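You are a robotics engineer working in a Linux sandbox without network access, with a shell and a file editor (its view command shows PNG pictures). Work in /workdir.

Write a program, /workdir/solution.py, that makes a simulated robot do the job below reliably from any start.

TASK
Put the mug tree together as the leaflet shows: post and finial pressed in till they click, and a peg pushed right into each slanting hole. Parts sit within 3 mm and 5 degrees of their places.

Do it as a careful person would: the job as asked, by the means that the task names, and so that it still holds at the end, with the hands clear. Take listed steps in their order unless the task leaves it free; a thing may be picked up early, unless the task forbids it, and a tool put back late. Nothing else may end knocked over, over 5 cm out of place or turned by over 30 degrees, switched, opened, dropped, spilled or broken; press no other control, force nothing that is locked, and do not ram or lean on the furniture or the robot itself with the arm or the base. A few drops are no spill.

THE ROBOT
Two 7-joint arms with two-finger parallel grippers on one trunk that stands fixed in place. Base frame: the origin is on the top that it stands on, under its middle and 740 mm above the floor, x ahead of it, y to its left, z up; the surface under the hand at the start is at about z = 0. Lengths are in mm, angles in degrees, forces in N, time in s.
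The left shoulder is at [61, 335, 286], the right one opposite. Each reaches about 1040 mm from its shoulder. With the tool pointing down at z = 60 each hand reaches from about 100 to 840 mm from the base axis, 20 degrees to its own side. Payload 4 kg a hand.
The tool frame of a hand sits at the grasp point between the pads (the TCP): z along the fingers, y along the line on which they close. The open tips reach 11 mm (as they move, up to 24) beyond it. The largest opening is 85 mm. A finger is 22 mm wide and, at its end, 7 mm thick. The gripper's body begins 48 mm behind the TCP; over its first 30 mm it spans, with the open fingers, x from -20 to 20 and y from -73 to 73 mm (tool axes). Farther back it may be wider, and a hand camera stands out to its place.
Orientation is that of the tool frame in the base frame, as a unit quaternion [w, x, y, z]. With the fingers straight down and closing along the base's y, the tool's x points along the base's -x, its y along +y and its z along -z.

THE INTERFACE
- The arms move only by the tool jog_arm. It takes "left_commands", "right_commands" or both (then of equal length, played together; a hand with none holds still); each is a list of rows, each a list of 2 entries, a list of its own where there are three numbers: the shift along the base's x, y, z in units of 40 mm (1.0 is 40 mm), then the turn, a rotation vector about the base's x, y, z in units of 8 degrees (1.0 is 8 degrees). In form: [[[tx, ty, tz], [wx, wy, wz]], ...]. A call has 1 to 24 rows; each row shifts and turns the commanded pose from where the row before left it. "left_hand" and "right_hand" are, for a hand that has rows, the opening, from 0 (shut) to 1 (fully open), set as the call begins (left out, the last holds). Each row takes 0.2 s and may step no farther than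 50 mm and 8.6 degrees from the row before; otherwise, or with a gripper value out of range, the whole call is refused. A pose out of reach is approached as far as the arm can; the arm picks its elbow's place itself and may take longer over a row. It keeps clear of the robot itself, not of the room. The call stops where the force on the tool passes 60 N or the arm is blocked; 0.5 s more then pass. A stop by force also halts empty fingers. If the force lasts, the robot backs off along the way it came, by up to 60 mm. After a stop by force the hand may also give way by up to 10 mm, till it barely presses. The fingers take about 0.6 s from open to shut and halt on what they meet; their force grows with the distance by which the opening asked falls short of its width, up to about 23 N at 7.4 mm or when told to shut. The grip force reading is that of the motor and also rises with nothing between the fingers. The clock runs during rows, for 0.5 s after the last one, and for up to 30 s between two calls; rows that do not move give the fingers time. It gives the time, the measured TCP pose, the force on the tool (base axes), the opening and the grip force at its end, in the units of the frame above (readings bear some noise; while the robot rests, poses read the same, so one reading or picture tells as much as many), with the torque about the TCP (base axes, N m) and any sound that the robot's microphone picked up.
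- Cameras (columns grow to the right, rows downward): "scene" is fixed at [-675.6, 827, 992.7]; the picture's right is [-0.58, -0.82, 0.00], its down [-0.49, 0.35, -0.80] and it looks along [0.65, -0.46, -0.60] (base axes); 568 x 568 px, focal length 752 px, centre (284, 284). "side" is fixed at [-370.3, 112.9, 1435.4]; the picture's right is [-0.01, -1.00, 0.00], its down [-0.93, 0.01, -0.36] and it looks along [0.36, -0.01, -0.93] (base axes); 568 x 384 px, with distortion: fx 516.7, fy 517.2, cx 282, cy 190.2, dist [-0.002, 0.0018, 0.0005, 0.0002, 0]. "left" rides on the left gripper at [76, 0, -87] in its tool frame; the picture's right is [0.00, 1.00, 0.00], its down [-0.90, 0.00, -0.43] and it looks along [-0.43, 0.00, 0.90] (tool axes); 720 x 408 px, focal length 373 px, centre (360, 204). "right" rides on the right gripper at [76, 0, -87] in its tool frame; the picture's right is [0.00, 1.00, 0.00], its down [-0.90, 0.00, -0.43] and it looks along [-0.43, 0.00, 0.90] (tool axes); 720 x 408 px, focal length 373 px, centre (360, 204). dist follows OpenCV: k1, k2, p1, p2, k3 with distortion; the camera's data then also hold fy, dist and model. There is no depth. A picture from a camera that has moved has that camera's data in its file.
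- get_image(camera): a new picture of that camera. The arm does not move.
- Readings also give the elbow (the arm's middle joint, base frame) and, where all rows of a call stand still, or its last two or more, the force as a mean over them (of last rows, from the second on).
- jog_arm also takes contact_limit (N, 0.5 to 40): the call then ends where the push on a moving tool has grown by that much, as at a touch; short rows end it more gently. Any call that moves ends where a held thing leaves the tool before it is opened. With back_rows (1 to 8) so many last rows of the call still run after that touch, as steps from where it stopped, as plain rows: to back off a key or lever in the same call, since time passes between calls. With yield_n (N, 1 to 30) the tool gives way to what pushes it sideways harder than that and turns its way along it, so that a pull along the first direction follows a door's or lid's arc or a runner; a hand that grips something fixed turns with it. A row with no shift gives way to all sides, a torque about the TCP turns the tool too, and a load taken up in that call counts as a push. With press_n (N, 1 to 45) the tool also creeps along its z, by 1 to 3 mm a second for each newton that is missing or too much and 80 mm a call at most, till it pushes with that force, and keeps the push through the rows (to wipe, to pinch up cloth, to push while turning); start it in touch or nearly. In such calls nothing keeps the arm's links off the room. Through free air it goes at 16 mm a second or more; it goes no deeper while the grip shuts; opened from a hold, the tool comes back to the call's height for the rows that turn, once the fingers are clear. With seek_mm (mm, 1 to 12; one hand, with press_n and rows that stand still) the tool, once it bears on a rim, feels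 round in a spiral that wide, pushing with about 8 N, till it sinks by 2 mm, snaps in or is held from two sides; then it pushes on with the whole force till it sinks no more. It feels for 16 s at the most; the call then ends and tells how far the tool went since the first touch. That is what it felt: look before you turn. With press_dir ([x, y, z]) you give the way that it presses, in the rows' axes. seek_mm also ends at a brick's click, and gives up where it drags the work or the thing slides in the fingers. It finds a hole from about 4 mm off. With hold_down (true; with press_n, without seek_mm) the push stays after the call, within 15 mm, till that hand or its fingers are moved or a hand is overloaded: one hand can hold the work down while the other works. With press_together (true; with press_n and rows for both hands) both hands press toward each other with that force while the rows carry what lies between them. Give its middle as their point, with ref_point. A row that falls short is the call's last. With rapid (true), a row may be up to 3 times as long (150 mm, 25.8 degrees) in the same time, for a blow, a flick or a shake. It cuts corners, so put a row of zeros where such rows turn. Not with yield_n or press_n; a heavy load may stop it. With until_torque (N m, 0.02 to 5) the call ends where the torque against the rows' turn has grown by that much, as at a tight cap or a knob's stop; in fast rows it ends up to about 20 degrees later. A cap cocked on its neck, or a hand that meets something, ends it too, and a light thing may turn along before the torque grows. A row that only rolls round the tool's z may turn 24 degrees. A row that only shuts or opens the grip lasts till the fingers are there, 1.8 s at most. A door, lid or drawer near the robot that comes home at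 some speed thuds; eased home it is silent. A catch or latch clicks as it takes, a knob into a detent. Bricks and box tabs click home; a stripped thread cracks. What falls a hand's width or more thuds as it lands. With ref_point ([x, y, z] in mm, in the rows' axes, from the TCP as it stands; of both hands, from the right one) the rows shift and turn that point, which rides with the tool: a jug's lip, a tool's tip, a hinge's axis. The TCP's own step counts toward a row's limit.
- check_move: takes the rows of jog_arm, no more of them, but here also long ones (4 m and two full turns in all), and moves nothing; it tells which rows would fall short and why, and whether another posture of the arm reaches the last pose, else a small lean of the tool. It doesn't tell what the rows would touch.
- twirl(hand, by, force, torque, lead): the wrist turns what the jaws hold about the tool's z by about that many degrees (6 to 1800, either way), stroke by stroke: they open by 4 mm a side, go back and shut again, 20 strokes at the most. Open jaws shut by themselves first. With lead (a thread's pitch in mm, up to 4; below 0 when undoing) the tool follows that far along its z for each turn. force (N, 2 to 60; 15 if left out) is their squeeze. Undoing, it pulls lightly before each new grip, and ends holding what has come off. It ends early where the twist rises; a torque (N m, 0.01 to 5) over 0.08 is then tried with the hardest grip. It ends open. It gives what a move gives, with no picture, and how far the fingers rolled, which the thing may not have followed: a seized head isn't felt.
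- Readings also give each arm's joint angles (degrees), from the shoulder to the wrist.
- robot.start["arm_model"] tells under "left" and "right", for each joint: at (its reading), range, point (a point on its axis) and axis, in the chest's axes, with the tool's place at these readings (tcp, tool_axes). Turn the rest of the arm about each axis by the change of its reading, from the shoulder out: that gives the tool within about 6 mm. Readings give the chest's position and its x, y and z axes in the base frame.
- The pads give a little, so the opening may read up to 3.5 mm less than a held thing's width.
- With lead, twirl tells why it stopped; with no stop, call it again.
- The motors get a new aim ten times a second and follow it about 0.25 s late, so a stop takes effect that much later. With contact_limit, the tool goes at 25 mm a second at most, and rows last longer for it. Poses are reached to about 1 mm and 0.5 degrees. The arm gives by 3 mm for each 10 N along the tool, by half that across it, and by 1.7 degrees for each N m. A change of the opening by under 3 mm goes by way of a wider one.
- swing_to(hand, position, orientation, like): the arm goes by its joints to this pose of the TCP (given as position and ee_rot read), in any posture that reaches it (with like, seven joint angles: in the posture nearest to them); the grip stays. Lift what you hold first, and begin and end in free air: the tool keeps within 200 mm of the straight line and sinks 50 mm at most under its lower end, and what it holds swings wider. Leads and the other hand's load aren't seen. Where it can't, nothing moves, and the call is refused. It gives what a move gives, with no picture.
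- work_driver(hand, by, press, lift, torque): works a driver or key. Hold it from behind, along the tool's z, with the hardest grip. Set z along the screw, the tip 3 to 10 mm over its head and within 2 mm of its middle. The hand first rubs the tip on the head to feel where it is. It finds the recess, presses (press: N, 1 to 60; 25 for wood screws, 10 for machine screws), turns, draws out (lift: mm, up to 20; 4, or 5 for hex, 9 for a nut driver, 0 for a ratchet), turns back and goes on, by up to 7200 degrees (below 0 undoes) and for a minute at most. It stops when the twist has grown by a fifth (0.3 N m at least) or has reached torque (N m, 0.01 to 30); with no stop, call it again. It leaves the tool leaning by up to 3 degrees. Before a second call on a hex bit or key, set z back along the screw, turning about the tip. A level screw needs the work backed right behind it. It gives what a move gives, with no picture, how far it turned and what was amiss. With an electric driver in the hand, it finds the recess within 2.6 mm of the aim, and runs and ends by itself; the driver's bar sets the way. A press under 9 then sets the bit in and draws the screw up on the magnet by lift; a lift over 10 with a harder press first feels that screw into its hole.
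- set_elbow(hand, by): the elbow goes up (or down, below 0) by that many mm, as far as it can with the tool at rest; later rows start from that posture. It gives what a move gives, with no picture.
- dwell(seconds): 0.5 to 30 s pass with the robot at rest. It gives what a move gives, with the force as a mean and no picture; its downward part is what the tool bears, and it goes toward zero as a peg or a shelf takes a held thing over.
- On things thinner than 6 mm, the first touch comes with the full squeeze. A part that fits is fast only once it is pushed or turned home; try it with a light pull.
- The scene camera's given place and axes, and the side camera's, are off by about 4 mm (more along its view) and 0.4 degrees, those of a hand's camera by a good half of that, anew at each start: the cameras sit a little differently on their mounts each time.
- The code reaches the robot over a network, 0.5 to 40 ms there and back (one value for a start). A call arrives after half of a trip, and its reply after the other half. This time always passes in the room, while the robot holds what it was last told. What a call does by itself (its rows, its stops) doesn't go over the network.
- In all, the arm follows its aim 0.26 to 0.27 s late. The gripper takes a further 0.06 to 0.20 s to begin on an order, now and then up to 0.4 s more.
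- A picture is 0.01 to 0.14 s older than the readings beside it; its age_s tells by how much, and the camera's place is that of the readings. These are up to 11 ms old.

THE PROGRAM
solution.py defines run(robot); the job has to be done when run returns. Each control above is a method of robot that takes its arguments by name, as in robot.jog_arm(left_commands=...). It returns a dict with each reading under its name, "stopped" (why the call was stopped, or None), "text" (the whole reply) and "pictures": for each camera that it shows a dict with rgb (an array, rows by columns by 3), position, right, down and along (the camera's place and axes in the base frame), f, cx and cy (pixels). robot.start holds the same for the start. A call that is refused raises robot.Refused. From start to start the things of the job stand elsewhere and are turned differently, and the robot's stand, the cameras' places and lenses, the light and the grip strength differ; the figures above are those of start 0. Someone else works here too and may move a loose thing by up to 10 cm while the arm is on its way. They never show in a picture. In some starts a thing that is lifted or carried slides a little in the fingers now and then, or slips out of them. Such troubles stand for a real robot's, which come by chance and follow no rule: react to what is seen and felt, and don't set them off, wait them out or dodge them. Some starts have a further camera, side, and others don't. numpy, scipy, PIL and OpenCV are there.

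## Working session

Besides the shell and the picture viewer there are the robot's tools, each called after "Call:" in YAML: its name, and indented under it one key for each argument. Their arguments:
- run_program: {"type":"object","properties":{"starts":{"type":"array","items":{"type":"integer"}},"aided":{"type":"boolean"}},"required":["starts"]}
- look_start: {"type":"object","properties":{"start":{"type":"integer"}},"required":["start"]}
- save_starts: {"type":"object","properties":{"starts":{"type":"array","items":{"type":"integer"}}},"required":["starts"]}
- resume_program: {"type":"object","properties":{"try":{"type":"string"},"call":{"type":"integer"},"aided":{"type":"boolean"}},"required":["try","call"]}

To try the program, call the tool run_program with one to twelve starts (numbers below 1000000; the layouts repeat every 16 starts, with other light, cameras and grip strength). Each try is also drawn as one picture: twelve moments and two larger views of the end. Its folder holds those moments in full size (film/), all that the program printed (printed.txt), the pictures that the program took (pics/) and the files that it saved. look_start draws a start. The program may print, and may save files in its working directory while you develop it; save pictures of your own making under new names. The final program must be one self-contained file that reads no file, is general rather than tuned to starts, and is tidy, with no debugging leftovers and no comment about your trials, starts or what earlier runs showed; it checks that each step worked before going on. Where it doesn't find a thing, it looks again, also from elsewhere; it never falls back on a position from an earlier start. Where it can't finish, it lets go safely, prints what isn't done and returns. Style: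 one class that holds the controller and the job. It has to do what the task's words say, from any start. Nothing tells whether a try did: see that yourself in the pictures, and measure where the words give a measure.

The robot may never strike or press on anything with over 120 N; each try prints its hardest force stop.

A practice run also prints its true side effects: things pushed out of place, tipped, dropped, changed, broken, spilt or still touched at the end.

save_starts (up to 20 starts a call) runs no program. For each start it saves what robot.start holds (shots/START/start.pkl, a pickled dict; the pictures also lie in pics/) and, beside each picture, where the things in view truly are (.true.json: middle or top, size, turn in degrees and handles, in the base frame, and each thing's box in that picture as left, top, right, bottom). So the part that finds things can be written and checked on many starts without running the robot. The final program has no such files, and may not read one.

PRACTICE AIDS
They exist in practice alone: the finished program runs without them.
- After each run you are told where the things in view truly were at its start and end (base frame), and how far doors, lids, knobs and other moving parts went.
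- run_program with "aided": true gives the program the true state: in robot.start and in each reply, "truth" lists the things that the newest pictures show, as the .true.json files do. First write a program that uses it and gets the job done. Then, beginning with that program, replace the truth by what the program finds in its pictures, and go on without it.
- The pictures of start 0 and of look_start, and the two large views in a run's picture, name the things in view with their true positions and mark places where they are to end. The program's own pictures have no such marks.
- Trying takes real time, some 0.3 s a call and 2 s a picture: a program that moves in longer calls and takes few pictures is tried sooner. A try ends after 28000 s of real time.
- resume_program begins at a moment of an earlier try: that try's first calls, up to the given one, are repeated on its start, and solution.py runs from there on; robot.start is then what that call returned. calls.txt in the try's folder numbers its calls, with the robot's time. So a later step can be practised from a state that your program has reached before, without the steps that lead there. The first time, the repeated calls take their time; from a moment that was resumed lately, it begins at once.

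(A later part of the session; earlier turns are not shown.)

```bash
cd /workdir && cat dev/dbg.py dev/tail.py dev/ck.py dev/res.py dev/stop1.py dev/edit.py dev/sum.py dev/t30.py dev/t34.py dev/t33.py dev/e20.py; ls runs | tail -20
```

```text
# ---- development helpers
import time, pickle, traceback, os
np.set_printoptions(precision=2, suppress=True, linewidth=200)
LOG=open('log.txt','w'); LOOKS=open('looks.pkl','wb')
def log(*a): print(*a,file=LOG,flush=True)
def extra(r): return [l for l in r['text'].split('\n') if not l.startswith(('left_','right_','chest','time_s')) and 'joints allow' not in l]
def tr(r,n='m'): return [(t['name'][-4:],t['centre'],t['yaw'],t['tilt']) for t in r.get('truth',[]) if t['name'].startswith(('mug','maple')) and n in t['name']]
def brief(F): return f"{F[:3,3].round(1)} el {np.degrees(np.arcsin(np.clip(F[2,2],-1,1))):.1f} az {np.degrees(np.arctan2(F[1,2],F[0,2])):.1f} yaw {np.degrees(np.arctan2(F[1,0],F[0,0])):.1f}"
class Dev(MugTree):
    ncall=0; nfit=0; quiet=0; depth=0
    def call(s,c,**a):
        r=super().call(c,**a); s.ncall+=1
        if c=='dwell': return r
        h=a.get('hand') or ('left' if 'left_commands' in a else 'right')
        d=''
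        if c=='swing_to' and abs(s.joints(h)-a['like']).max()>8: d=f"dq {s.joints(h)-a['like']}"
        log('   ',s.ncall,c[:5],h[0],*[f'{k}={float(v):.2f}' for k,v in a.items() if k not in('hand','position','orientation','like') and 'commands' not in k],f"t={r['time_s']}",r[h+'_position'],'F',r[h+'_force'],'o',r[h+'_opening'],'q',np.round(s.joints(h)).astype(int).tolist(),d,extra(r) or '')
        return r
    def fit(s,views,bodies,*a,**k):
        fr,sh=super().fit(views,bodies,*a,**k)
        if s.quiet: return fr,sh
        s.nfit+=1
        for j,(b,F) in enumerate(zip(bodies,fr)):
            c=carry(F,b['shape']['length']/2*Z); T=[t for t in s.now.get('truth',[]) if b['shape']['name'] in t['name'] and t['name'].startswith('m')]
            if b['shape']['name']=='tree': c=carry(F,126*Z); T=[t for t in s.now.get('truth',[]) if t['name']=='mug tree post']
            t=min(T,key=lambda t:np.linalg.norm(c-t['centre'])) if T else None
            log(f"  fit{s.nfit}",[v['n'] for v in views][:3],b['shape']['name'],brief(F),f"share {sh[j]:.2f}/{s.dbg['expected'][j]:.0f}",'d',s.dbg['state'][12+7*j:18+7*j],t and f"err {(c-t['centre']).round(1)} {t['tilt']} {t['yaw']}")
        if len(views)<=3:
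            out=[]; keep=s.mount; s.mount=s.dbg['mount']
            for v in views:
                im=v['rgb'].astype(np.uint8)[...,::-1].copy(); im[v['sight']<150]//=2
                for (w,m),es in zip(s.dbg['marks'],np.split(s.dbg['miss'],np.cumsum([len(m['miss']) for _,m in s.dbg['marks']]))):
                    if w['n']==v['n']:
                        for q,e in zip(m['at']+es[:,None]*m['normals'],es): cv2.circle(im,tuple(int(round(x*16)) for x in q),12,(0,255,0) if abs(e)<1.2 else (0,0,255),-1,cv2.LINE_AA,4)
                out.append(im)
            s.mount=keep; cv2.imwrite(f'fit{s.nfit:03d}.jpg',np.hstack(out))
        return fr,sh
    def candidates(s,views,shape,ground):
        s.quiet=1; r=sorted(super().candidates(views,shape,ground),key=lambda r:-r[0]); s.quiet=0
        log('  cand',shape['name'],[(round(float(a),2),F[:3,3].round().tolist(),round(float(F[2,2]),1)) for a,F in r[:8]]); return r
    def swing_to_best(s,h,j,c,p):
        log('  best',h,p,np.sort(c)[:3],np.isfinite(c).sum(),len(c)); return super().swing_to_best(h,j,c,p)
    def view(s,h,p):
        v=super().view(h,p); s.ncall+=1; v['n']=s.ncall
        pickle.dump(dict(n=s.ncall,hand=h,now={k:x for k,x in s.now.items() if k!='pictures'},given=v['given'],state={k:getattr(s,k) for k in('mount','mount_doubt','tree','done','table_tint')},held={k:(p['shape']['name'],p['grasp']) for k,p in s.held.items()}),LOOKS); LOOKS.flush()
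        return v
    def measure(s,h,v,tilt=None):
        super().measure(h,v,tilt)
        if tilt: log('  tip',carry(np.linalg.inv(s.hole(s.step)),s.carried(h)[:3,3]),'lean',np.degrees((np.linalg.inv(s.hole(s.step))@s.carried(h))[:2,2]),'tree tilt',np.degrees(s.tree[:2,2]))
    def in_hole(s,v,step):
        s.quiet=len(v)>2 or len(s.done)<2 and step!=getattr(s,'step',0); F=super().in_hole(v,step); s.quiet=0
        if F is None: return F
        return F
    def judge(s,step,F):
        super().judge(step,F)
        if F is None: return
        R=np.linalg.inv(s.seat(step))@F; c=carry(F,44.5*Z); T=[t for t in s.now.get('truth',[]) if t['name']=='maple peg' and np.linalg.norm(c-t['centre'])<8]; r=''
        if T and step in PEG_STEPS:
            h=bearing(T[0]['yaw']); x=(h-Z*(h@F[:3,2])/F[2,2])@pose(c,F[:3,2],s.hole(step)[:3,0])[:3,:3]
            r=f"TRUE tilt {T[0]['tilt']} roll {(np.degrees(np.arctan2(x[1],x[0]))+15)%30-15:+.1f} tree {[round((t['yaw']-np.degrees(np.arctan2(s.tree[1,0],s.tree[0,0]))+90)%180-90,1) for t in s.now['truth'] if t['name']=='mug tree post']}".replace('np.float64','')
        log('  judge',step,'OK ' if step in s.done else 'BAD',R[:3,3].round(1),f'sag {-np.degrees(R[0,2]):.2f} aside {np.degrees(R[1,2]):+.2f}',r)
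    def effort(s,t):
        r=super().effort(t); log('  effort',r); return r
def traced(name):
    f=getattr(Dev,name)
    def g(s,*a,**k):
        t=time.process_time(); log('>',name,*[x for x in a if isinstance(x,str)],f"call {s.ncall} t={s.now['time_s']}")
        try: return f(s,*a,**k)
        except Failed as e:
            if not hasattr(e,'told'): log('FAILED',name,e); e.told=1
            raise
        finally:
            if name in('survey','carry_out'): log('<',name,f'cpu {time.process_time()-t:.1f}')
    setattr(Dev,name,g)
for n in 'survey inspect fetch put_back turn_tree offer slide press draw_out carry_out'.split(): traced(n)
def run(robot):
    s=Dev(robot); t=time.time()
    try: s.assemble()
    except Exception: log(traceback.format_exc()); print(traceback.format_exc()[-600:])
    log('END',sorted(s.done),time.time()-t,time.process_time(),tr(s.now))
_co=Dev.carry_out
def _carry_out(s,step):
    d={k:v for k,v in s.__dict__.items() if k not in('robot','now','dbg','relief')}; d['relief']=s.relief.astype(np.float16)
    d['loose']={k:dict(p,shape=p['shape']['name']) for k,p in s.loose.items()}; d['held']={k:dict(p,shape=p['shape']['name']) for k,p in s.held.items()}
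    import gzip; s.step=step
    if CHECK: pickle.dump(d,gzip.open(f'ck{s.ncall}.gz','wb',1))
    return _co(s,step)
Dev.carry_out=_carry_out; CHECK=False
def rolls(r):
    T=r.get('truth',[]); p=[t for t in T if t['name']=='mug tree post']
    if not p: return ''
    c=np.array(p[0]['centre']); o={}
    for t in T:
        d=np.array(t['centre'])-c
        if t['name']=='maple peg' and np.hypot(*d[:2])<47 and t['centre'][2]>100:
            az=np.degrees(np.arctan2(d[1],d[0])); k=int(round((az-p[0]['yaw'])/60))%6; e=np.radians(t['yaw']-p[0]['yaw']-60*k)
            o[(0,2,4,1,3,5)[k]]=f"{t['tilt']}/{(np.degrees(np.arctan2(np.sin(e),-np.cos(e)/np.cos(np.radians(t['tilt']))))+15)%30-15:+3.0f}"
    return f"t={r['time_s']:.0f} yaw {p[0]['yaw']:.0f} "+' '.join(o.get(k,'  --  ') for k in range(6))


def run(robot):
    MugTree(robot).assemble()
CHECK=True
CHECK=True
def run(robot):
    import gzip
    class R: pass
    s=Dev.__new__(Dev); s.robot,s.now=robot,robot.start; t=time.time()
    s.__dict__.update(pickle.load(gzip.open(RESUME,'rb'))); s.relief=s.relief.astype(np.float32)
    for d in (s.loose,s.held):
        for p in d.values(): p['shape']=globals()[p['shape'].upper()]
    sb,sv=s.stand_back,s.survey
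    def once(name):
        def f(): del s.__dict__[name]
        s.__dict__[name]=f
    once('stand_back'); once('survey')
    try: s.assemble()
    except Exception: log(traceback.format_exc()); print(traceback.format_exc()[-600:])
    log('END',sorted(s.done),time.time()-t,time.process_time(),tr(s.now))
_co2=Dev.carry_out
def _stop(s,step):
    if len(s.done)>=STOP: raise KeyError('stop')
    return _co2(s,step)
Dev.carry_out=_stop; STOP=1
def run(robot):
    s=Dev(robot); t=time.time()
    try: s.assemble()
    except KeyError as e: print(e)
    except Exception: log(traceback.format_exc()); print(traceback.format_exc()[-600:])
    log('END',sorted(s.done),time.time()-t,time.process_time(),tr(s.now))
import re
def sub(f,a,b,n=1):
    f='/workdir/dev/'+f; s=open(f).read(); assert s.count(a)>=1,(f,a); open(f,'w').write(s.replace(a,b) if n==0 else s.replace(a,b,n))
def method(f,name,new):
    f='/workdir/dev/'+f; s=open(f).read(); m=re.search(r'    def '+name+r'\(.*?(?=\n\n    (def|#|@)|\n*\Z)',s,re.S); assert m,name
    open(f,'w').write(s[:m.start()]+new.strip('\n')+s[m.end():] if new else s[:m.start()]+s[m.end()+2:])
import sys,re,glob
for r in sorted(glob.glob(f'/workdir/runs/{sys.argv[1]}_start*')):
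    L=open(r+'/log.txt').read().split('\n'); print('==',r.split('/')[-1], 'carry',sum(l.startswith('> carry_out') for l in L),'offer',sum(l.startswith('> offer') for l in L),'draw',sum(l.startswith('> draw_out') for l in L),'survey',sum(l.startswith('> survey') for l in L),'inspect',sum(l.startswith('> inspect') for l in L), [l[l.find(']')+1:][:36] for l in L if l.startswith('END')])
    last={}; cur=''
    for i,l in enumerate(L):
        if l.startswith('> '): cur=l
        if l.startswith('FAILED') or l.startswith('Traceback'): print('  ',i,l[:150],'|',cur)
        if l.startswith('  judge'):
            m=re.match(r'  judge (.*?) (OK |BAD)(.*)',l); last[m[1]]=m[2]+m[3]
            if m[2]=='BAD' and len(sys.argv)>2: print('  ',i,l[8:130],'|',cur[:20])
    print('   final:',' | '.join(v[:3].strip()+' '+' '.join(re.findall(r'sag (\S+) aside (\S+)',v)[0])+' '+'/'.join((re.findall(r'tilt (\S+) roll (\S+)',v) or [()])[0]) for k,v in last.items() if 'peg' in k))
from rp import *
import sys
def restore(run,start,n):
    r=Replay(run,start); s,g=r.s,r.g
    d=pickle.load(gzip.open(f'{run}/ck{n}.gz','rb')); s.__dict__.update(d); s.relief=s.relief.astype(np.float32)
    for dd in (s.loose,s.held):
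        for p in dd.values(): p['shape']=g[p['shape'].upper()]
    k=min(m for m in r.L if m>n); s.now=r.L[k]['now']
    return r,s,g
if __name__=='__main__':
  for run,st,n in (('/workdir/runs/030_start3',3,41),('/workdir/runs/030_start3',3,71),('/workdir/runs/030_start5',5,41),('/workdir/runs/030_start9',9,41)):
    r,s,g=restore(run,st,n)
    name=[k for k in s.loose if k.startswith('post')][0]; F=s.loose[name]['frame']; print(run,n,F[:3,3].round(1),F[:3,2].round(3))
    frames=g['spun'](F,np.arange(0,360,6))
    for height,width,leans in g['POST']['grasps'][1:]:
        own=np.vstack([g['hand_balls'](width+9),g['hand_balls'](width)[:12]])
        for lean in leans:
            o=[]
            for back in (0,4,8,12,15,17.5):
                T=frames@g['grasp'](height,lean,back)
                room=s.room(g['carry'](T,own),np.vstack([s.stand_balls(h) for h in g['HANDS']]),[name]); o.append(f'{room.max():5.1f}')
            print('   ',height,lean,*o)
import sys; from t22 import looks
import numpy as np
last={}
prev=None
for L in looks(sys.argv[1]):
    T=[t for t in L['now'].get('truth',[]) if t['name'] in('maple peg','maple finial','mug tree foot') and t['centre'][2]<50 or 'board' in t['name'] and t['name'].startswith(('dowel','post'))]
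    for t in T:
        k=(t['name'],)+tuple(np.round(np.array(t['centre'])/1).astype(int).tolist())
        if not any(k[0]==j[0] and np.linalg.norm(np.subtract(k[1:],j[1:]))<5 for j in last):
            print(L['n'],L['now']['time_s'],k,t['yaw'],t['tilt']); last[k]=1
import sys,re,glob,numpy as np
def roll(el,az,yaw):
    el,az,yaw=np.radians([el,az,yaw]); z=np.array([np.cos(el)*np.cos(az),np.cos(el)*np.sin(az),np.sin(el)]); h=np.array([np.cos(yaw),np.sin(yaw),0]); x=h-np.array([0,0,1])*(h@z)/z[2]
    up=np.array([0,0,1])-z*z[2]; up/=np.linalg.norm(up); return (np.degrees(np.arctan2(x@np.cross(z,up),x@up))+15)%30-15
for r in sorted(glob.glob(f'/workdir/runs/{sys.argv[1]}_start*')):
    print('==',r); o=''
    for l in open(r+'/log.txt'):
        if l.startswith('> carry_out'): print(o) if o else 0; o=l[12:25]
        if l.startswith(('> slide','> draw_out','> offer')): o+=' '+l[2:7]
        if l.startswith('> inspect'): print(o) if o else 0; o=''
        m=re.match(r'  fit\d+ \[\d+, \d+\] peg .*el (\S+) az (\S+) yaw (\S+) .* err \[.*\] (\d+) (\S+)',l)
        if m and o and 20<float(m[1])<50: o+=f' {m[4]}/{roll(float(m[1]),float(m[2]),float(m[5])):+.0f}({roll(float(m[1]),float(m[2]),float(m[3])):+.0f})'
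        if l.startswith('  judge') and o: o+=' '+re.search('OK|BAD',l)[0]
    print(o)
def run(robot):
    s=MugTree(robot); s.stand_back(); h='right'; rng=np.random.default_rng(0); R=[]
    T=pose((300,-60,380),(-0.45,0.2,-0.87),X)
    s.go_to_any(h,[T@rigid(turn(Z,a)) for a in (0,90,180,270)],np.zeros(4),'x'); s.call('dwell',seconds=1)
    def rec(tag,sh,sp=(0,0,0)): R.append((tag,np.array(sh,float),np.array(sp,float),s.tool(h),s.joints(h),s.now['time_s']))
    def go(tag,sh,n=1,tail=0,dw=False,**k):
        s.call('jog_arm',right_commands=[[(np.array(sh)/n/40).tolist(),[0,0,0]]]*n+[[[0,0,0],[0,0,0]]]*tail,**k); rec(tag,sh)
        if dw: s.call('dwell',seconds=0.5); rec('dwell',0*X)
    rec('start',0*X); d=unit([0.7,0.3,-0.57])
    for i in range(4): go('zero',0*X)
    for i in range(14): go('rand',rng.normal(0,0.7,3),dw=i<6)
    for i in range(12): go('line',1.5*d)
    for i in range(12): go('tiny',-0.2*d)
    for i in range(10): go('line3',-3*d,3,2)
    for i in range(10): go('cl',2*d,1,0,contact_limit=6)
    for i in range(10): go('long',(-1)**i*20*d,4)
    for i in range(10): go('press0',2*d*(-1)**i,1,0,yield_n=5)
    base=s.tool(h)
    for i in range(12):
        G=shifted(base,rng.normal(0,1,3)+3*d*(i%2)); x,y,z,w=Rotation.from_matrix(G[:3,:3]).as_quat().tolist()
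        s.call('swing_to',hand=h,position=G[:3,3].tolist(),orientation=[w,x,y,z],like=s.joints(h).tolist()); rec('swing',G[:3,3]-s.tool(h)[:3,3])
    pickle.dump(R,open('R.pkl','wb'))
020_start0
021_start0
022_start0
023_start0
024_start0
025_start0
026_start0
027_start0
028_start0
029_start0
030_start3
030_start5
030_start9
031_start1
031_start11
031_start14
031_start15
031_start2
031_start4
032_start0
```

```bash
cd /workdir && python3 dev/sum.py 031 v | cut -c1-220; grep -n -E '^(>|FAILED|<|  cand|  best)' runs/031_start4/log.txt | cut -c1-200 | sed -n 1,140p
```

```text
== 031_start1 carry 11 offer 10 draw 1 survey 2 inspect 3 [' 1110.2932298183441 102.807114897 [(']
   61 FAILED offer the post is not to be seen in the hand | > offer right post call 52 t=111.6
   236 lower peg 2 BAD [ 0.2 -0.1  0.5] sag 4.04 aside +0.47 TRUE tilt 59 roll +10.6 tree [(0.1)] | > slide left lower p
   316 middle peg 1 BAD [0.3 0.3 0.9] sag 4.47 aside -0.83 TRUE tilt 60 roll -14.3 tree [(0.3)] | > slide right middle
   final: OK 3.44 -0.59 59/-5.5 | OK 3.15 +0.53 58/-1.8 | OK 3.47 +0.89 58/+3.3 | OK 3.38 -0.22 58/-1.3 | OK 3.39 -0.20 58/-0.6 | OK 3.50 +0.23 58/-0.1
== 031_start11 carry 28 offer 8 draw 2 survey 11 inspect 11 [" 3027.185618162155 489.2192366 [('fo"]
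   216 lower peg 2 BAD [0.3 0.  0.5] sag 4.00 aside +0.57 TRUE tilt 59 roll +9.6 tree [(-0.2)] | > slide right lower 
   297 FAILED slide the tree is not where it was | > slide left middle peg 1 call 247 t=439.1
   308 FAILED survey stopped (left hand): the held thing left the tool; the commanded pose is now the measured one | > survey call 253 t=452.7
   400 middle peg 1 BAD [0.6 0.1 0.2] sag 3.81 aside -0.28 TRUE tilt 59 roll +6.4 tree [(0.3)] | > slide right middle
   478 FAILED slide the tree is not where it was | > slide right middle peg 2 call 395 t=713.6
   521 lower peg 1 BAD [0.4 0.2 0.6] sag 3.84 aside +0.14 TRUE tilt 58 roll +0.9 tree [(0.1)] | > inspect call 418 t
   522 lower peg 2 BAD [0.6 0.3 0.8] sag 4.53 aside -0.26 TRUE tilt 59 roll +8.3 tree [(0.1)] | > inspect call 418 t
   557 lower peg 1 BAD [ 0.4 -0.   0.4] sag 4.40 aside -0.22 TRUE tilt 60 roll -13.4 tree [(-0.2)] | > slide right lower 
   631 FAILED fetch the peg is not where it was | > fetch middle peg 2 call 511 t=953.8
   682 lower peg 2 BAD [ 0.3 -0.3  1.1] sag 3.95 aside -0.97 TRUE tilt 58 roll +1.5 tree [(0.3)] | > inspect call 545 t
   710 lower peg 2 BAD [ 0.4 -0.3  0.3] sag 3.98 aside +0.36 TRUE tilt 59 roll -9.8 tree [(0.5)] | > slide right lower 
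   740 lower peg 2 BAD [ 0.4  0.1 -0.1] sag 4.56 aside +0.36 TRUE tilt 60 roll +12.1 tree [(-0.1)] | > slide left lower p
   787 FAILED fetch the peg is not where it was | > fetch middle peg 2 call 639 t=1240.5
   840 lower peg 1 BAD [0.5 0.4 0.6] sag 4.09 aside +1.24 TRUE tilt 59 roll +11.2 tree [(-0.2)] | > inspect call 676 t
   842 middle peg 1 BAD [ 0.4 -0.4  0.4] sag 4.62 aside -1.01 TRUE tilt 60 roll -14.6 tree [(-0.2)] | > inspect call 676 t
   949 middle peg 2 BAD [0.5 0.1 0.3] sag 3.95 aside +1.18 TRUE tilt 59 roll +8.4 tree [(0.5)] | > slide left middle 
   1001 FAILED fetch stopped in row 6 (right hand): the force on the tool changed by as much as was asked; the commanded pose now lies on the row's line, as f | > fetch upper peg 1 call 810 t=1622.3
   1112 upper peg 1 BAD [ 0.2 -0.1  0.4] sag 4.79 aside +0.16 TRUE tilt 60 roll +14.8 tree [(1.4)] | > slide right upper 
   1162 FAILED fetch stopped in row 6 (left hand): the force on the tool changed by as much as was asked; the commanded pose now lies on the row's line, as fa | > fetch upper peg 2 call 945 t=1924.6
   1244 FAILED fetch stopped in row 1 (left hand): the force on the tool changed by as much as was asked; the commanded pose now lies on the row's line, as fa | > fetch upper peg 2 call 1012 t=2086.7
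   1319 FAILED fetch stopped in row 1 (left hand): the force on the tool changed by as much as was asked; the commanded pose now lies on the row's line, as fa | > fetch upper peg 2 call 1076 t=2234.1
   1390 FAILED fetch stopped in row 6 (left hand): the force on the tool changed by as much as was asked; the commanded pose now lies on the row's line, as fa | > fetch upper peg 2 call 1137 t=2366.8
   1462 FAILED fetch stopped in row 6 (left hand): the force on the tool changed by as much as was asked; the commanded pose now lies on the row's line, as fa | > fetch upper peg 2 call 1197 t=2508.7
   final: OK 3.51 -0.61 58/-1.4 | OK 3.81 -0.53 58/+0.6 | OK 3.46 -0.55 58/-2.7 | OK 3.53 +0.43 58/+3.0 | OK 3.46 +1.22 58/+1.3
== 031_start14 carry 7 offer 7 draw 1 survey 7 inspect 3 [' 1091.9117226600647 114.142796975 [(']
   35 FAILED survey stopped (right hand): the force on the tool passed its limit at 60 N (the readings are from after the stop); the commanded pose is now t | > survey call 2 t=2.4
   197 FAILED slide the tree is not where it was | > slide left lower peg 1 call 174 t=365.4
   463 FAILED slide the tree is not where it was | > slide left upper peg 1 call 382 t=711.8
   482 FAILED survey the tree is not where it was | > survey call 387 t=721.9
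   501 FAILED survey the tree is not where it was | > survey call 403 t=755.6
   520 FAILED survey the tree is not where it was | > survey call 419 t=782.5
   534 FAILED survey the tree is not where it was | > survey call 433 t=808.6
   final: OK 3.39 -0.18 58/-0.3 | OK 3.44 -0.15 58/+0.7 | OK 3.52 -0.33 58/-0.1 | OK 3.30 -1.25 58/-0.3
== 031_start15 carry 6 offer 7 draw 1 survey 2 inspect 4 [" 929.6794724464417 98.210414038 [('f"]
   450 FAILED slide the tree is not where it was | > slide right upper peg 1 call 381 t=687.5
   479 FAILED inspect the left arm finds no way to stand aside | > inspect call 402 t=732.6
   486 FAILED put_back the right arm finds no way to put the part down | > put_back right call 410 t=752.5
   final: OK 3.61 -1.09 58/-2.2 | OK 3.37 -0.57 58/-1.2 | OK 3.29 +0.09 58/-1.3 | OK 3.51 +0.71 58/-0.5
== 031_start2 carry 12 offer 8 draw 0 survey 1 inspect 7 [' 1308.3189134597778 137.576221386 [(']
   434 lower peg 2 BAD [ 0.2 -0.1  0.3] sag 4.79 aside -0.84 TRUE tilt 60 roll -14.5 tree [(-0.0)] | > inspect call 340 t
   435 middle peg 1 BAD [ 0.  -0.3  0.5] sag 4.65 aside +2.36 TRUE tilt 60 roll -14.9 tree [(-0.0)] | > inspect call 340 t
   516 middle peg 2 BAD [ 0.2 -0.1  0.4] sag 4.11 aside +0.10 TRUE tilt 59 roll -9.6 tree [(0.8)] | > inspect call 401 t
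   638 middle peg 2 BAD [ 0.6 -0.2  0.4] sag 4.04 aside -0.19 TRUE tilt 59 roll +8.4 tree [(0.3)] | > inspect call 497 t
   final: OK 3.44 -0.25 58/+0.5 | OK 3.69 +1.18 58/+2.8 | OK 3.47 +0.13 58/+2.4 | OK 3.48 -0.73 59/-4.6 | OK 3.42 -0.28 58/+0.5 | OK 3.51 -0.69 58/+0.3
== 031_start4 carry 21 offer 10 draw 4 survey 7 inspect 7 [' 2000.5470144748688 244.701410341 [(']
   135 lower peg 1 BAD [ 0.3 -0.2  0.4] sag 4.81 aside +0.32 TRUE tilt 60 roll +14.3 tree [(-0.3)] | > slide right lower 
   284 FAILED slide the tree is not where it was | > slide left middle peg 1 call 234 t=380.7
   361 middle peg 1 BAD [0.6 0.2 0.4] sag 4.94 aside -0.08 TRUE tilt 60 roll +14.8 tree [(0.6)] | > slide left middle 
   457 middle peg 2 BAD [ 0.2 -0.3  0.3] sag 3.93 aside -0.19 TRUE tilt 59 roll -9.5 tree [(0.2)] | > slide right middle
   489 middle peg 2 BAD [ 0.1 -0.2  0.3] sag 4.50 aside +0.19 TRUE tilt 60 roll +13.6 tree [(0.7)] | > slide right middle
   566 FAILED slide the tree is not where it was | > slide left upper peg 1 call 457 t=756.9
   609 lower peg 2 BAD [ 0.8 -0.6 -0.2] sag 4.71 aside +0.85 TRUE tilt 60 roll -14.3 tree [(1.8)] | > inspect call 476 t
   692 upper peg 1 BAD [ 0.5 -0.3  0. ] sag 4.63 aside -1.50 TRUE tilt 60 roll -14.2 tree [(0.4)] | > slide left upper p
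   736 FAILED fetch the peg is not where it was | > fetch upper peg 2 call 585 t=993.4
   791 lower peg 1 BAD [ 0.8 -0.3  0.4] sag 4.94 aside +0.15 TRUE tilt 60 roll -13.7 tree [(1.9)] | > inspect call 624 t
   793 middle peg 1 BAD [ 0.6 -0.2  0.3] sag 4.29 aside +0.46 TRUE tilt 59 roll +12.2 tree [(1.9)] | > inspect call 624 t
   862 FAILED fetch the left arm finds no way to take the upper peg 2 | > fetch upper peg 2 call 690 t=1221.4
   927 FAILED fetch the left arm finds no way to take the upper peg 2 | > fetch upper peg 2 call 743 t=1339.2
   991 FAILED fetch the left arm finds no way to take the upper peg 2 | > fetch upper peg 2 call 795 t=1478.7
   1056 FAILED fetch the left arm finds no way to take the upper peg 2 | > fetch upper peg 2 call 848 t=1616.6
   final: OK 3.51 +0.10 58/-1.3 | OK 3.72 +1.01 58/+1.4 | OK 3.49 -1.17 58/+0.5 | OK 3.77 -0.02 59/+8.2 | OK 3.37 -0.15 58/-1.1
3:> survey call 2 t=2.4
4:  best left look over the table [-0.24  0.05  0.06] 17 250
7:  best right look over the table [-0.33 -0.09 -0.05] 18 250
10:  best right stand aside [0.68 0.69 0.72] 48 96
12:  best left look over the table [-0.95 -0.9  -0.84] 150 250
14:  best left look over the table [-0.47 -0.46 -0.34] 163 250
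17:  best left look over the table [-0.22 -0.15 -0.09] 163 250
19:  best left look over the table [-0.25 -0.21 -0.08] 159 250
22:  best left stand aside [0.72 0.75 0.76] 48 96
24:  best right look over the table [-0.67 -0.6  -0.55] 132 250
26:  best right look over the table [-0.05  0.09  0.11] 135 250
28:  best right look over the table [0.16 0.17 0.17] 144 250
31:  best right look over the table [-0.02  0.13  0.2 ] 145 250
34:  best right stand aside [0.77 0.78 0.81] 48 96
37:  cand post [(1.27, [263.0, -209.0, 1.0], 1.0)]
38:  cand peg [(1.19, [221.0, 139.0, -0.0], 1.0), (1.12, [112.0, 161.0, 0.0], 1.0), (1.12, [231.0, 192.0, -0.0], 1.0), (1.08, [167.0, 149.0, 0.0], 1.0), (1.06, [124.0, 214.0, 0.0], 1.0), (1.05, [178.0
39:  cand finial [(1.35, [67.0, -145.0, 10.0], 1.0), (0.8, [93.0, -131.0, 44.0], -0.2), (0.76, [45.0, -162.0, 25.0], 0.2), (0.68, [44.0, -161.0, 21.0], 0.3), (0.59, [84.0, -135.0, 32.0], -0.2)]
40:< survey cpu 16.2
41:> carry_out post call 41 t=91.1
42:> fetch post call 41 t=91.1
44:  best right take the post [1.66 1.85 1.89] 4 4
55:> offer right post call 53 t=117.8
56:  best right put in the post [1.02 1.04 1.04] 12 12
58:  best left watch from the side [2.08 2.19 2.32] 56 880
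68:> press right post call 64 t=131.9
73:  best right stand aside [0.76 0.79 0.81] 48 96
76:  best left stand aside [0.86 0.87 0.9 ] 48 96
78:> inspect call 71 t=147.1
79:  best left watch from the side [0.91 0.93 0.96] 282 936
81:  best left stand aside [0.77 0.78 0.81] 48 96
83:  best right watch from the side [1.01 1.05 1.08] 277 936
85:  best right stand aside [0.75 0.77 0.8 ] 48 96
89:< carry_out cpu 8.5
90:> carry_out lower peg 1 call 79 t=163.8
91:> turn_tree call 79 t=163.8
93:> fetch lower peg 1 call 79 t=163.8
95:  best right take the lower peg 1 [1.96 2.02 2.09] 18 18
108:> offer right lower peg 1 call 94 t=186.5
109:  best right put in the lower peg 1 [0.98 1.16 1.18] 8 12
112:  best left watch from the side [1.43 1.87 1.93] 48 336
126:> slide right lower peg 1 call 110 t=209.8
137:  best left stand aside [0.78 0.81 0.82] 48 96
139:  best right stand aside [0.76 0.79 0.81] 48 96
142:< carry_out cpu 7.0
143:> carry_out lower peg 1 call 122 t=224.5
144:> fetch lower peg 1 call 122 t=224.5
146:  best right take the lower peg 1 [0.78 1.16 1.32] 3 3
148:  best left watch from the side [1.38 1.81 1.81] 75 408
159:> slide right lower peg 1 call 136 t=243.2
166:  best left stand aside [0.78 0.81 0.82] 48 96
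168:  best right stand aside [0.76 0.79 0.81] 48 96
171:< carry_out cpu 2.3
172:> carry_out lower peg 2 call 145 t=256.3
173:> turn_tree call 145 t=256.3
175:> fetch lower peg 2 call 145 t=256.3
177:  best right take the lower peg 2 [2.33 2.37 2.48] 15 15
189:> offer right lower peg 2 call 159 t=281.1
190:  best right put in the lower peg 2 [1.06 3.6   inf] 2 12
193:  best left watch from the side [1.48 1.6  1.73] 36 328
207:> slide right lower peg 2 call 175 t=298.9
218:  best left stand aside [1.19 1.23 1.24] 48 96
220:  best right stand aside [0.83 0.83 0.88] 48 96
224:< carry_out cpu 9.1
225:> carry_out middle peg 1 call 188 t=321.0
226:> turn_tree call 188 t=321.0
228:> fetch middle peg 1 call 188 t=321.0
230:  best left take the middle peg 1 [1.95 2.26 2.27] 11 12
241:> offer left middle peg 1 call 201 t=339.3
242:  best left put in the middle peg 1 [0.87 0.96 1.04] 6 12
245:  best right watch from the side [1.29 1.41 1.57] 93 368
258:> slide left middle peg 1 call 216 t=363.4
263:> draw_out left middle peg 1 call 219 t=365.0
265:> offer left middle peg 1 call 220 t=369.6
266:  best left put in the middle peg 1 [0.68 0.87 0.97] 6 12
268:  best right watch from the side [1.05 1.24 1.5 ] 92 376
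281:> slide left middle peg 1 call 234 t=380.7
285:FAILED slide the tree is not where it was
286:> draw_out left middle peg 1 call 237 t=382.4
288:< carry_out cpu 6.7
289:  best right stand aside [0.78 0.79 0.82] 48 96
291:  best left stand aside [0.77 0.79 0.83] 48 96
293:> survey call 240 t=393.5
294:  best right look over the table [-1.   -0.99 -0.97] 134 250
296:  best right look over the table [-0.89 -0.66 -0.54] 147 250
298:  best right look over the table [-0.68 -0.58 -0.47] 121 250
301:  best right look over the table [-0.11 -0.08 -0.05] 142 250
304:  best right stand aside [0.76 0.78 0.8 ] 48 96
307:> inspect call 255 t=425.9
308:  best right watch from the side [0.84 0.85 0.91] 283 936
310:  best right watch from the side [1.59 1.63 1.66] 283 936
314:  best right stand aside [0.96 0.98 1.01] 48 96
318:  best right watch from the side [2.94 3.   3.02] 283 936
320:  best right watch from the side [3.59 3.7  3.76] 283 936
324:  best right stand aside [0.96 0.98 1.01] 48 96
332:  cand peg [(0.99, [124.0, 214.0, -1.0], 1.0), (0.98, [178.0, 204.0, -1.0], 1.0), (0.93, [113.0, 160.0, 1.0], 1.0), (0.46, [75.0, -142.0, -2.0], 1.0)]
333:  cand finial [(1.32, [68.0, -145.0, 8.0], 1.0), (0.88, [97.0, -145.0, 40.0], -0.1), (0.81, [38.0, -145.0, 29.0], 0.1), (0.81, [37.0, -152.0, 21.0], 0.1), (0.6, [89.0, -144.0, 21.0], 0.1)]
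334:< survey cpu 20.4
335:> carry_out middle peg 1 call 277 t=484.7
336:> turn_tree call 277 t=484.7
338:> offer left middle peg 1 call 277 t=484.7
339:  best left put in the middle peg 1 [0.82 0.94 1.03] 7 12
341:  best right watch from the side [1.26 1.38 1.55] 84 392
352:> slide left middle peg 1 call 289 t=505.8
363:  best right stand aside [0.78 0.79 0.82] 48 96
365:  best left stand aside [0.78 0.78 0.83] 48 96
368:< carry_out cpu 3.4
369:> carry_out middle peg 1 call 301 t=520.6
370:> fetch middle peg 1 call 301 t=520.6
372:  best left take the middle peg 1 [0.7  0.82 1.01] 3 3
374:  best right watch from the side [1.21 1.33 1.55] 103 376
384:> slide left middle peg 1 call 314 t=538.2
391:  best right stand aside [0.78 0.79 0.82] 48 96
393:  best left stand aside [0.77 0.79 0.83] 48 96
396:< carry_out cpu 2.1
397:> carry_out middle peg 2 call 323 t=550.8
398:> turn_tree call 323 t=550.8
400:> fetch middle peg 2 call 323 t=550.8
402:  best right take the middle peg 2 [2.05 2.16 2.23] 9 9
413:> offer right middle peg 2 call 336 t=569.4
414:  best right put in the middle peg 2 [0.94  inf  inf] 1 12
417:  best left watch from the side [2.14 2.34 2.43] 20 352
428:> slide right middle peg 2 call 349 t=591.3
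433:> draw_out right middle peg 2 call 352 t=592.9
435:> offer right middle peg 2 call 353 t=597.4
436:  best right put in the middle peg 2 [0.77  inf  inf] 1 12
438:  best left watch from the side [1.86 2.22 2.23] 24 368
448:> slide right middle peg 2 call 364 t=605.9
459:  best right stand aside [0.83 0.86 0.88] 48 96
463:  best left stand aside [0.99 1.02 1.03] 48 96
467:< carry_out cpu 6.7
468:> carry_out middle peg 2 call 379 t=629.6
469:> fetch middle peg 2 call 379 t=629.6
471:  best right take the middle peg 2 [1.03 1.79 2.24] 3 3
474:  best left watch from the side [2.26 2.44 2.61] 28 368
484:> slide right middle peg 2 call 393 t=657.3
491:  best right stand aside [0.83 0.86 0.88] 48 96
495:  best left stand aside [0.99 1.02 1.03] 48 96
498:< carry_out cpu 3.7
499:> carry_out middle peg 2 call 404 t=678.2
500:> fetch middle peg 2 call 404 t=678.2
```

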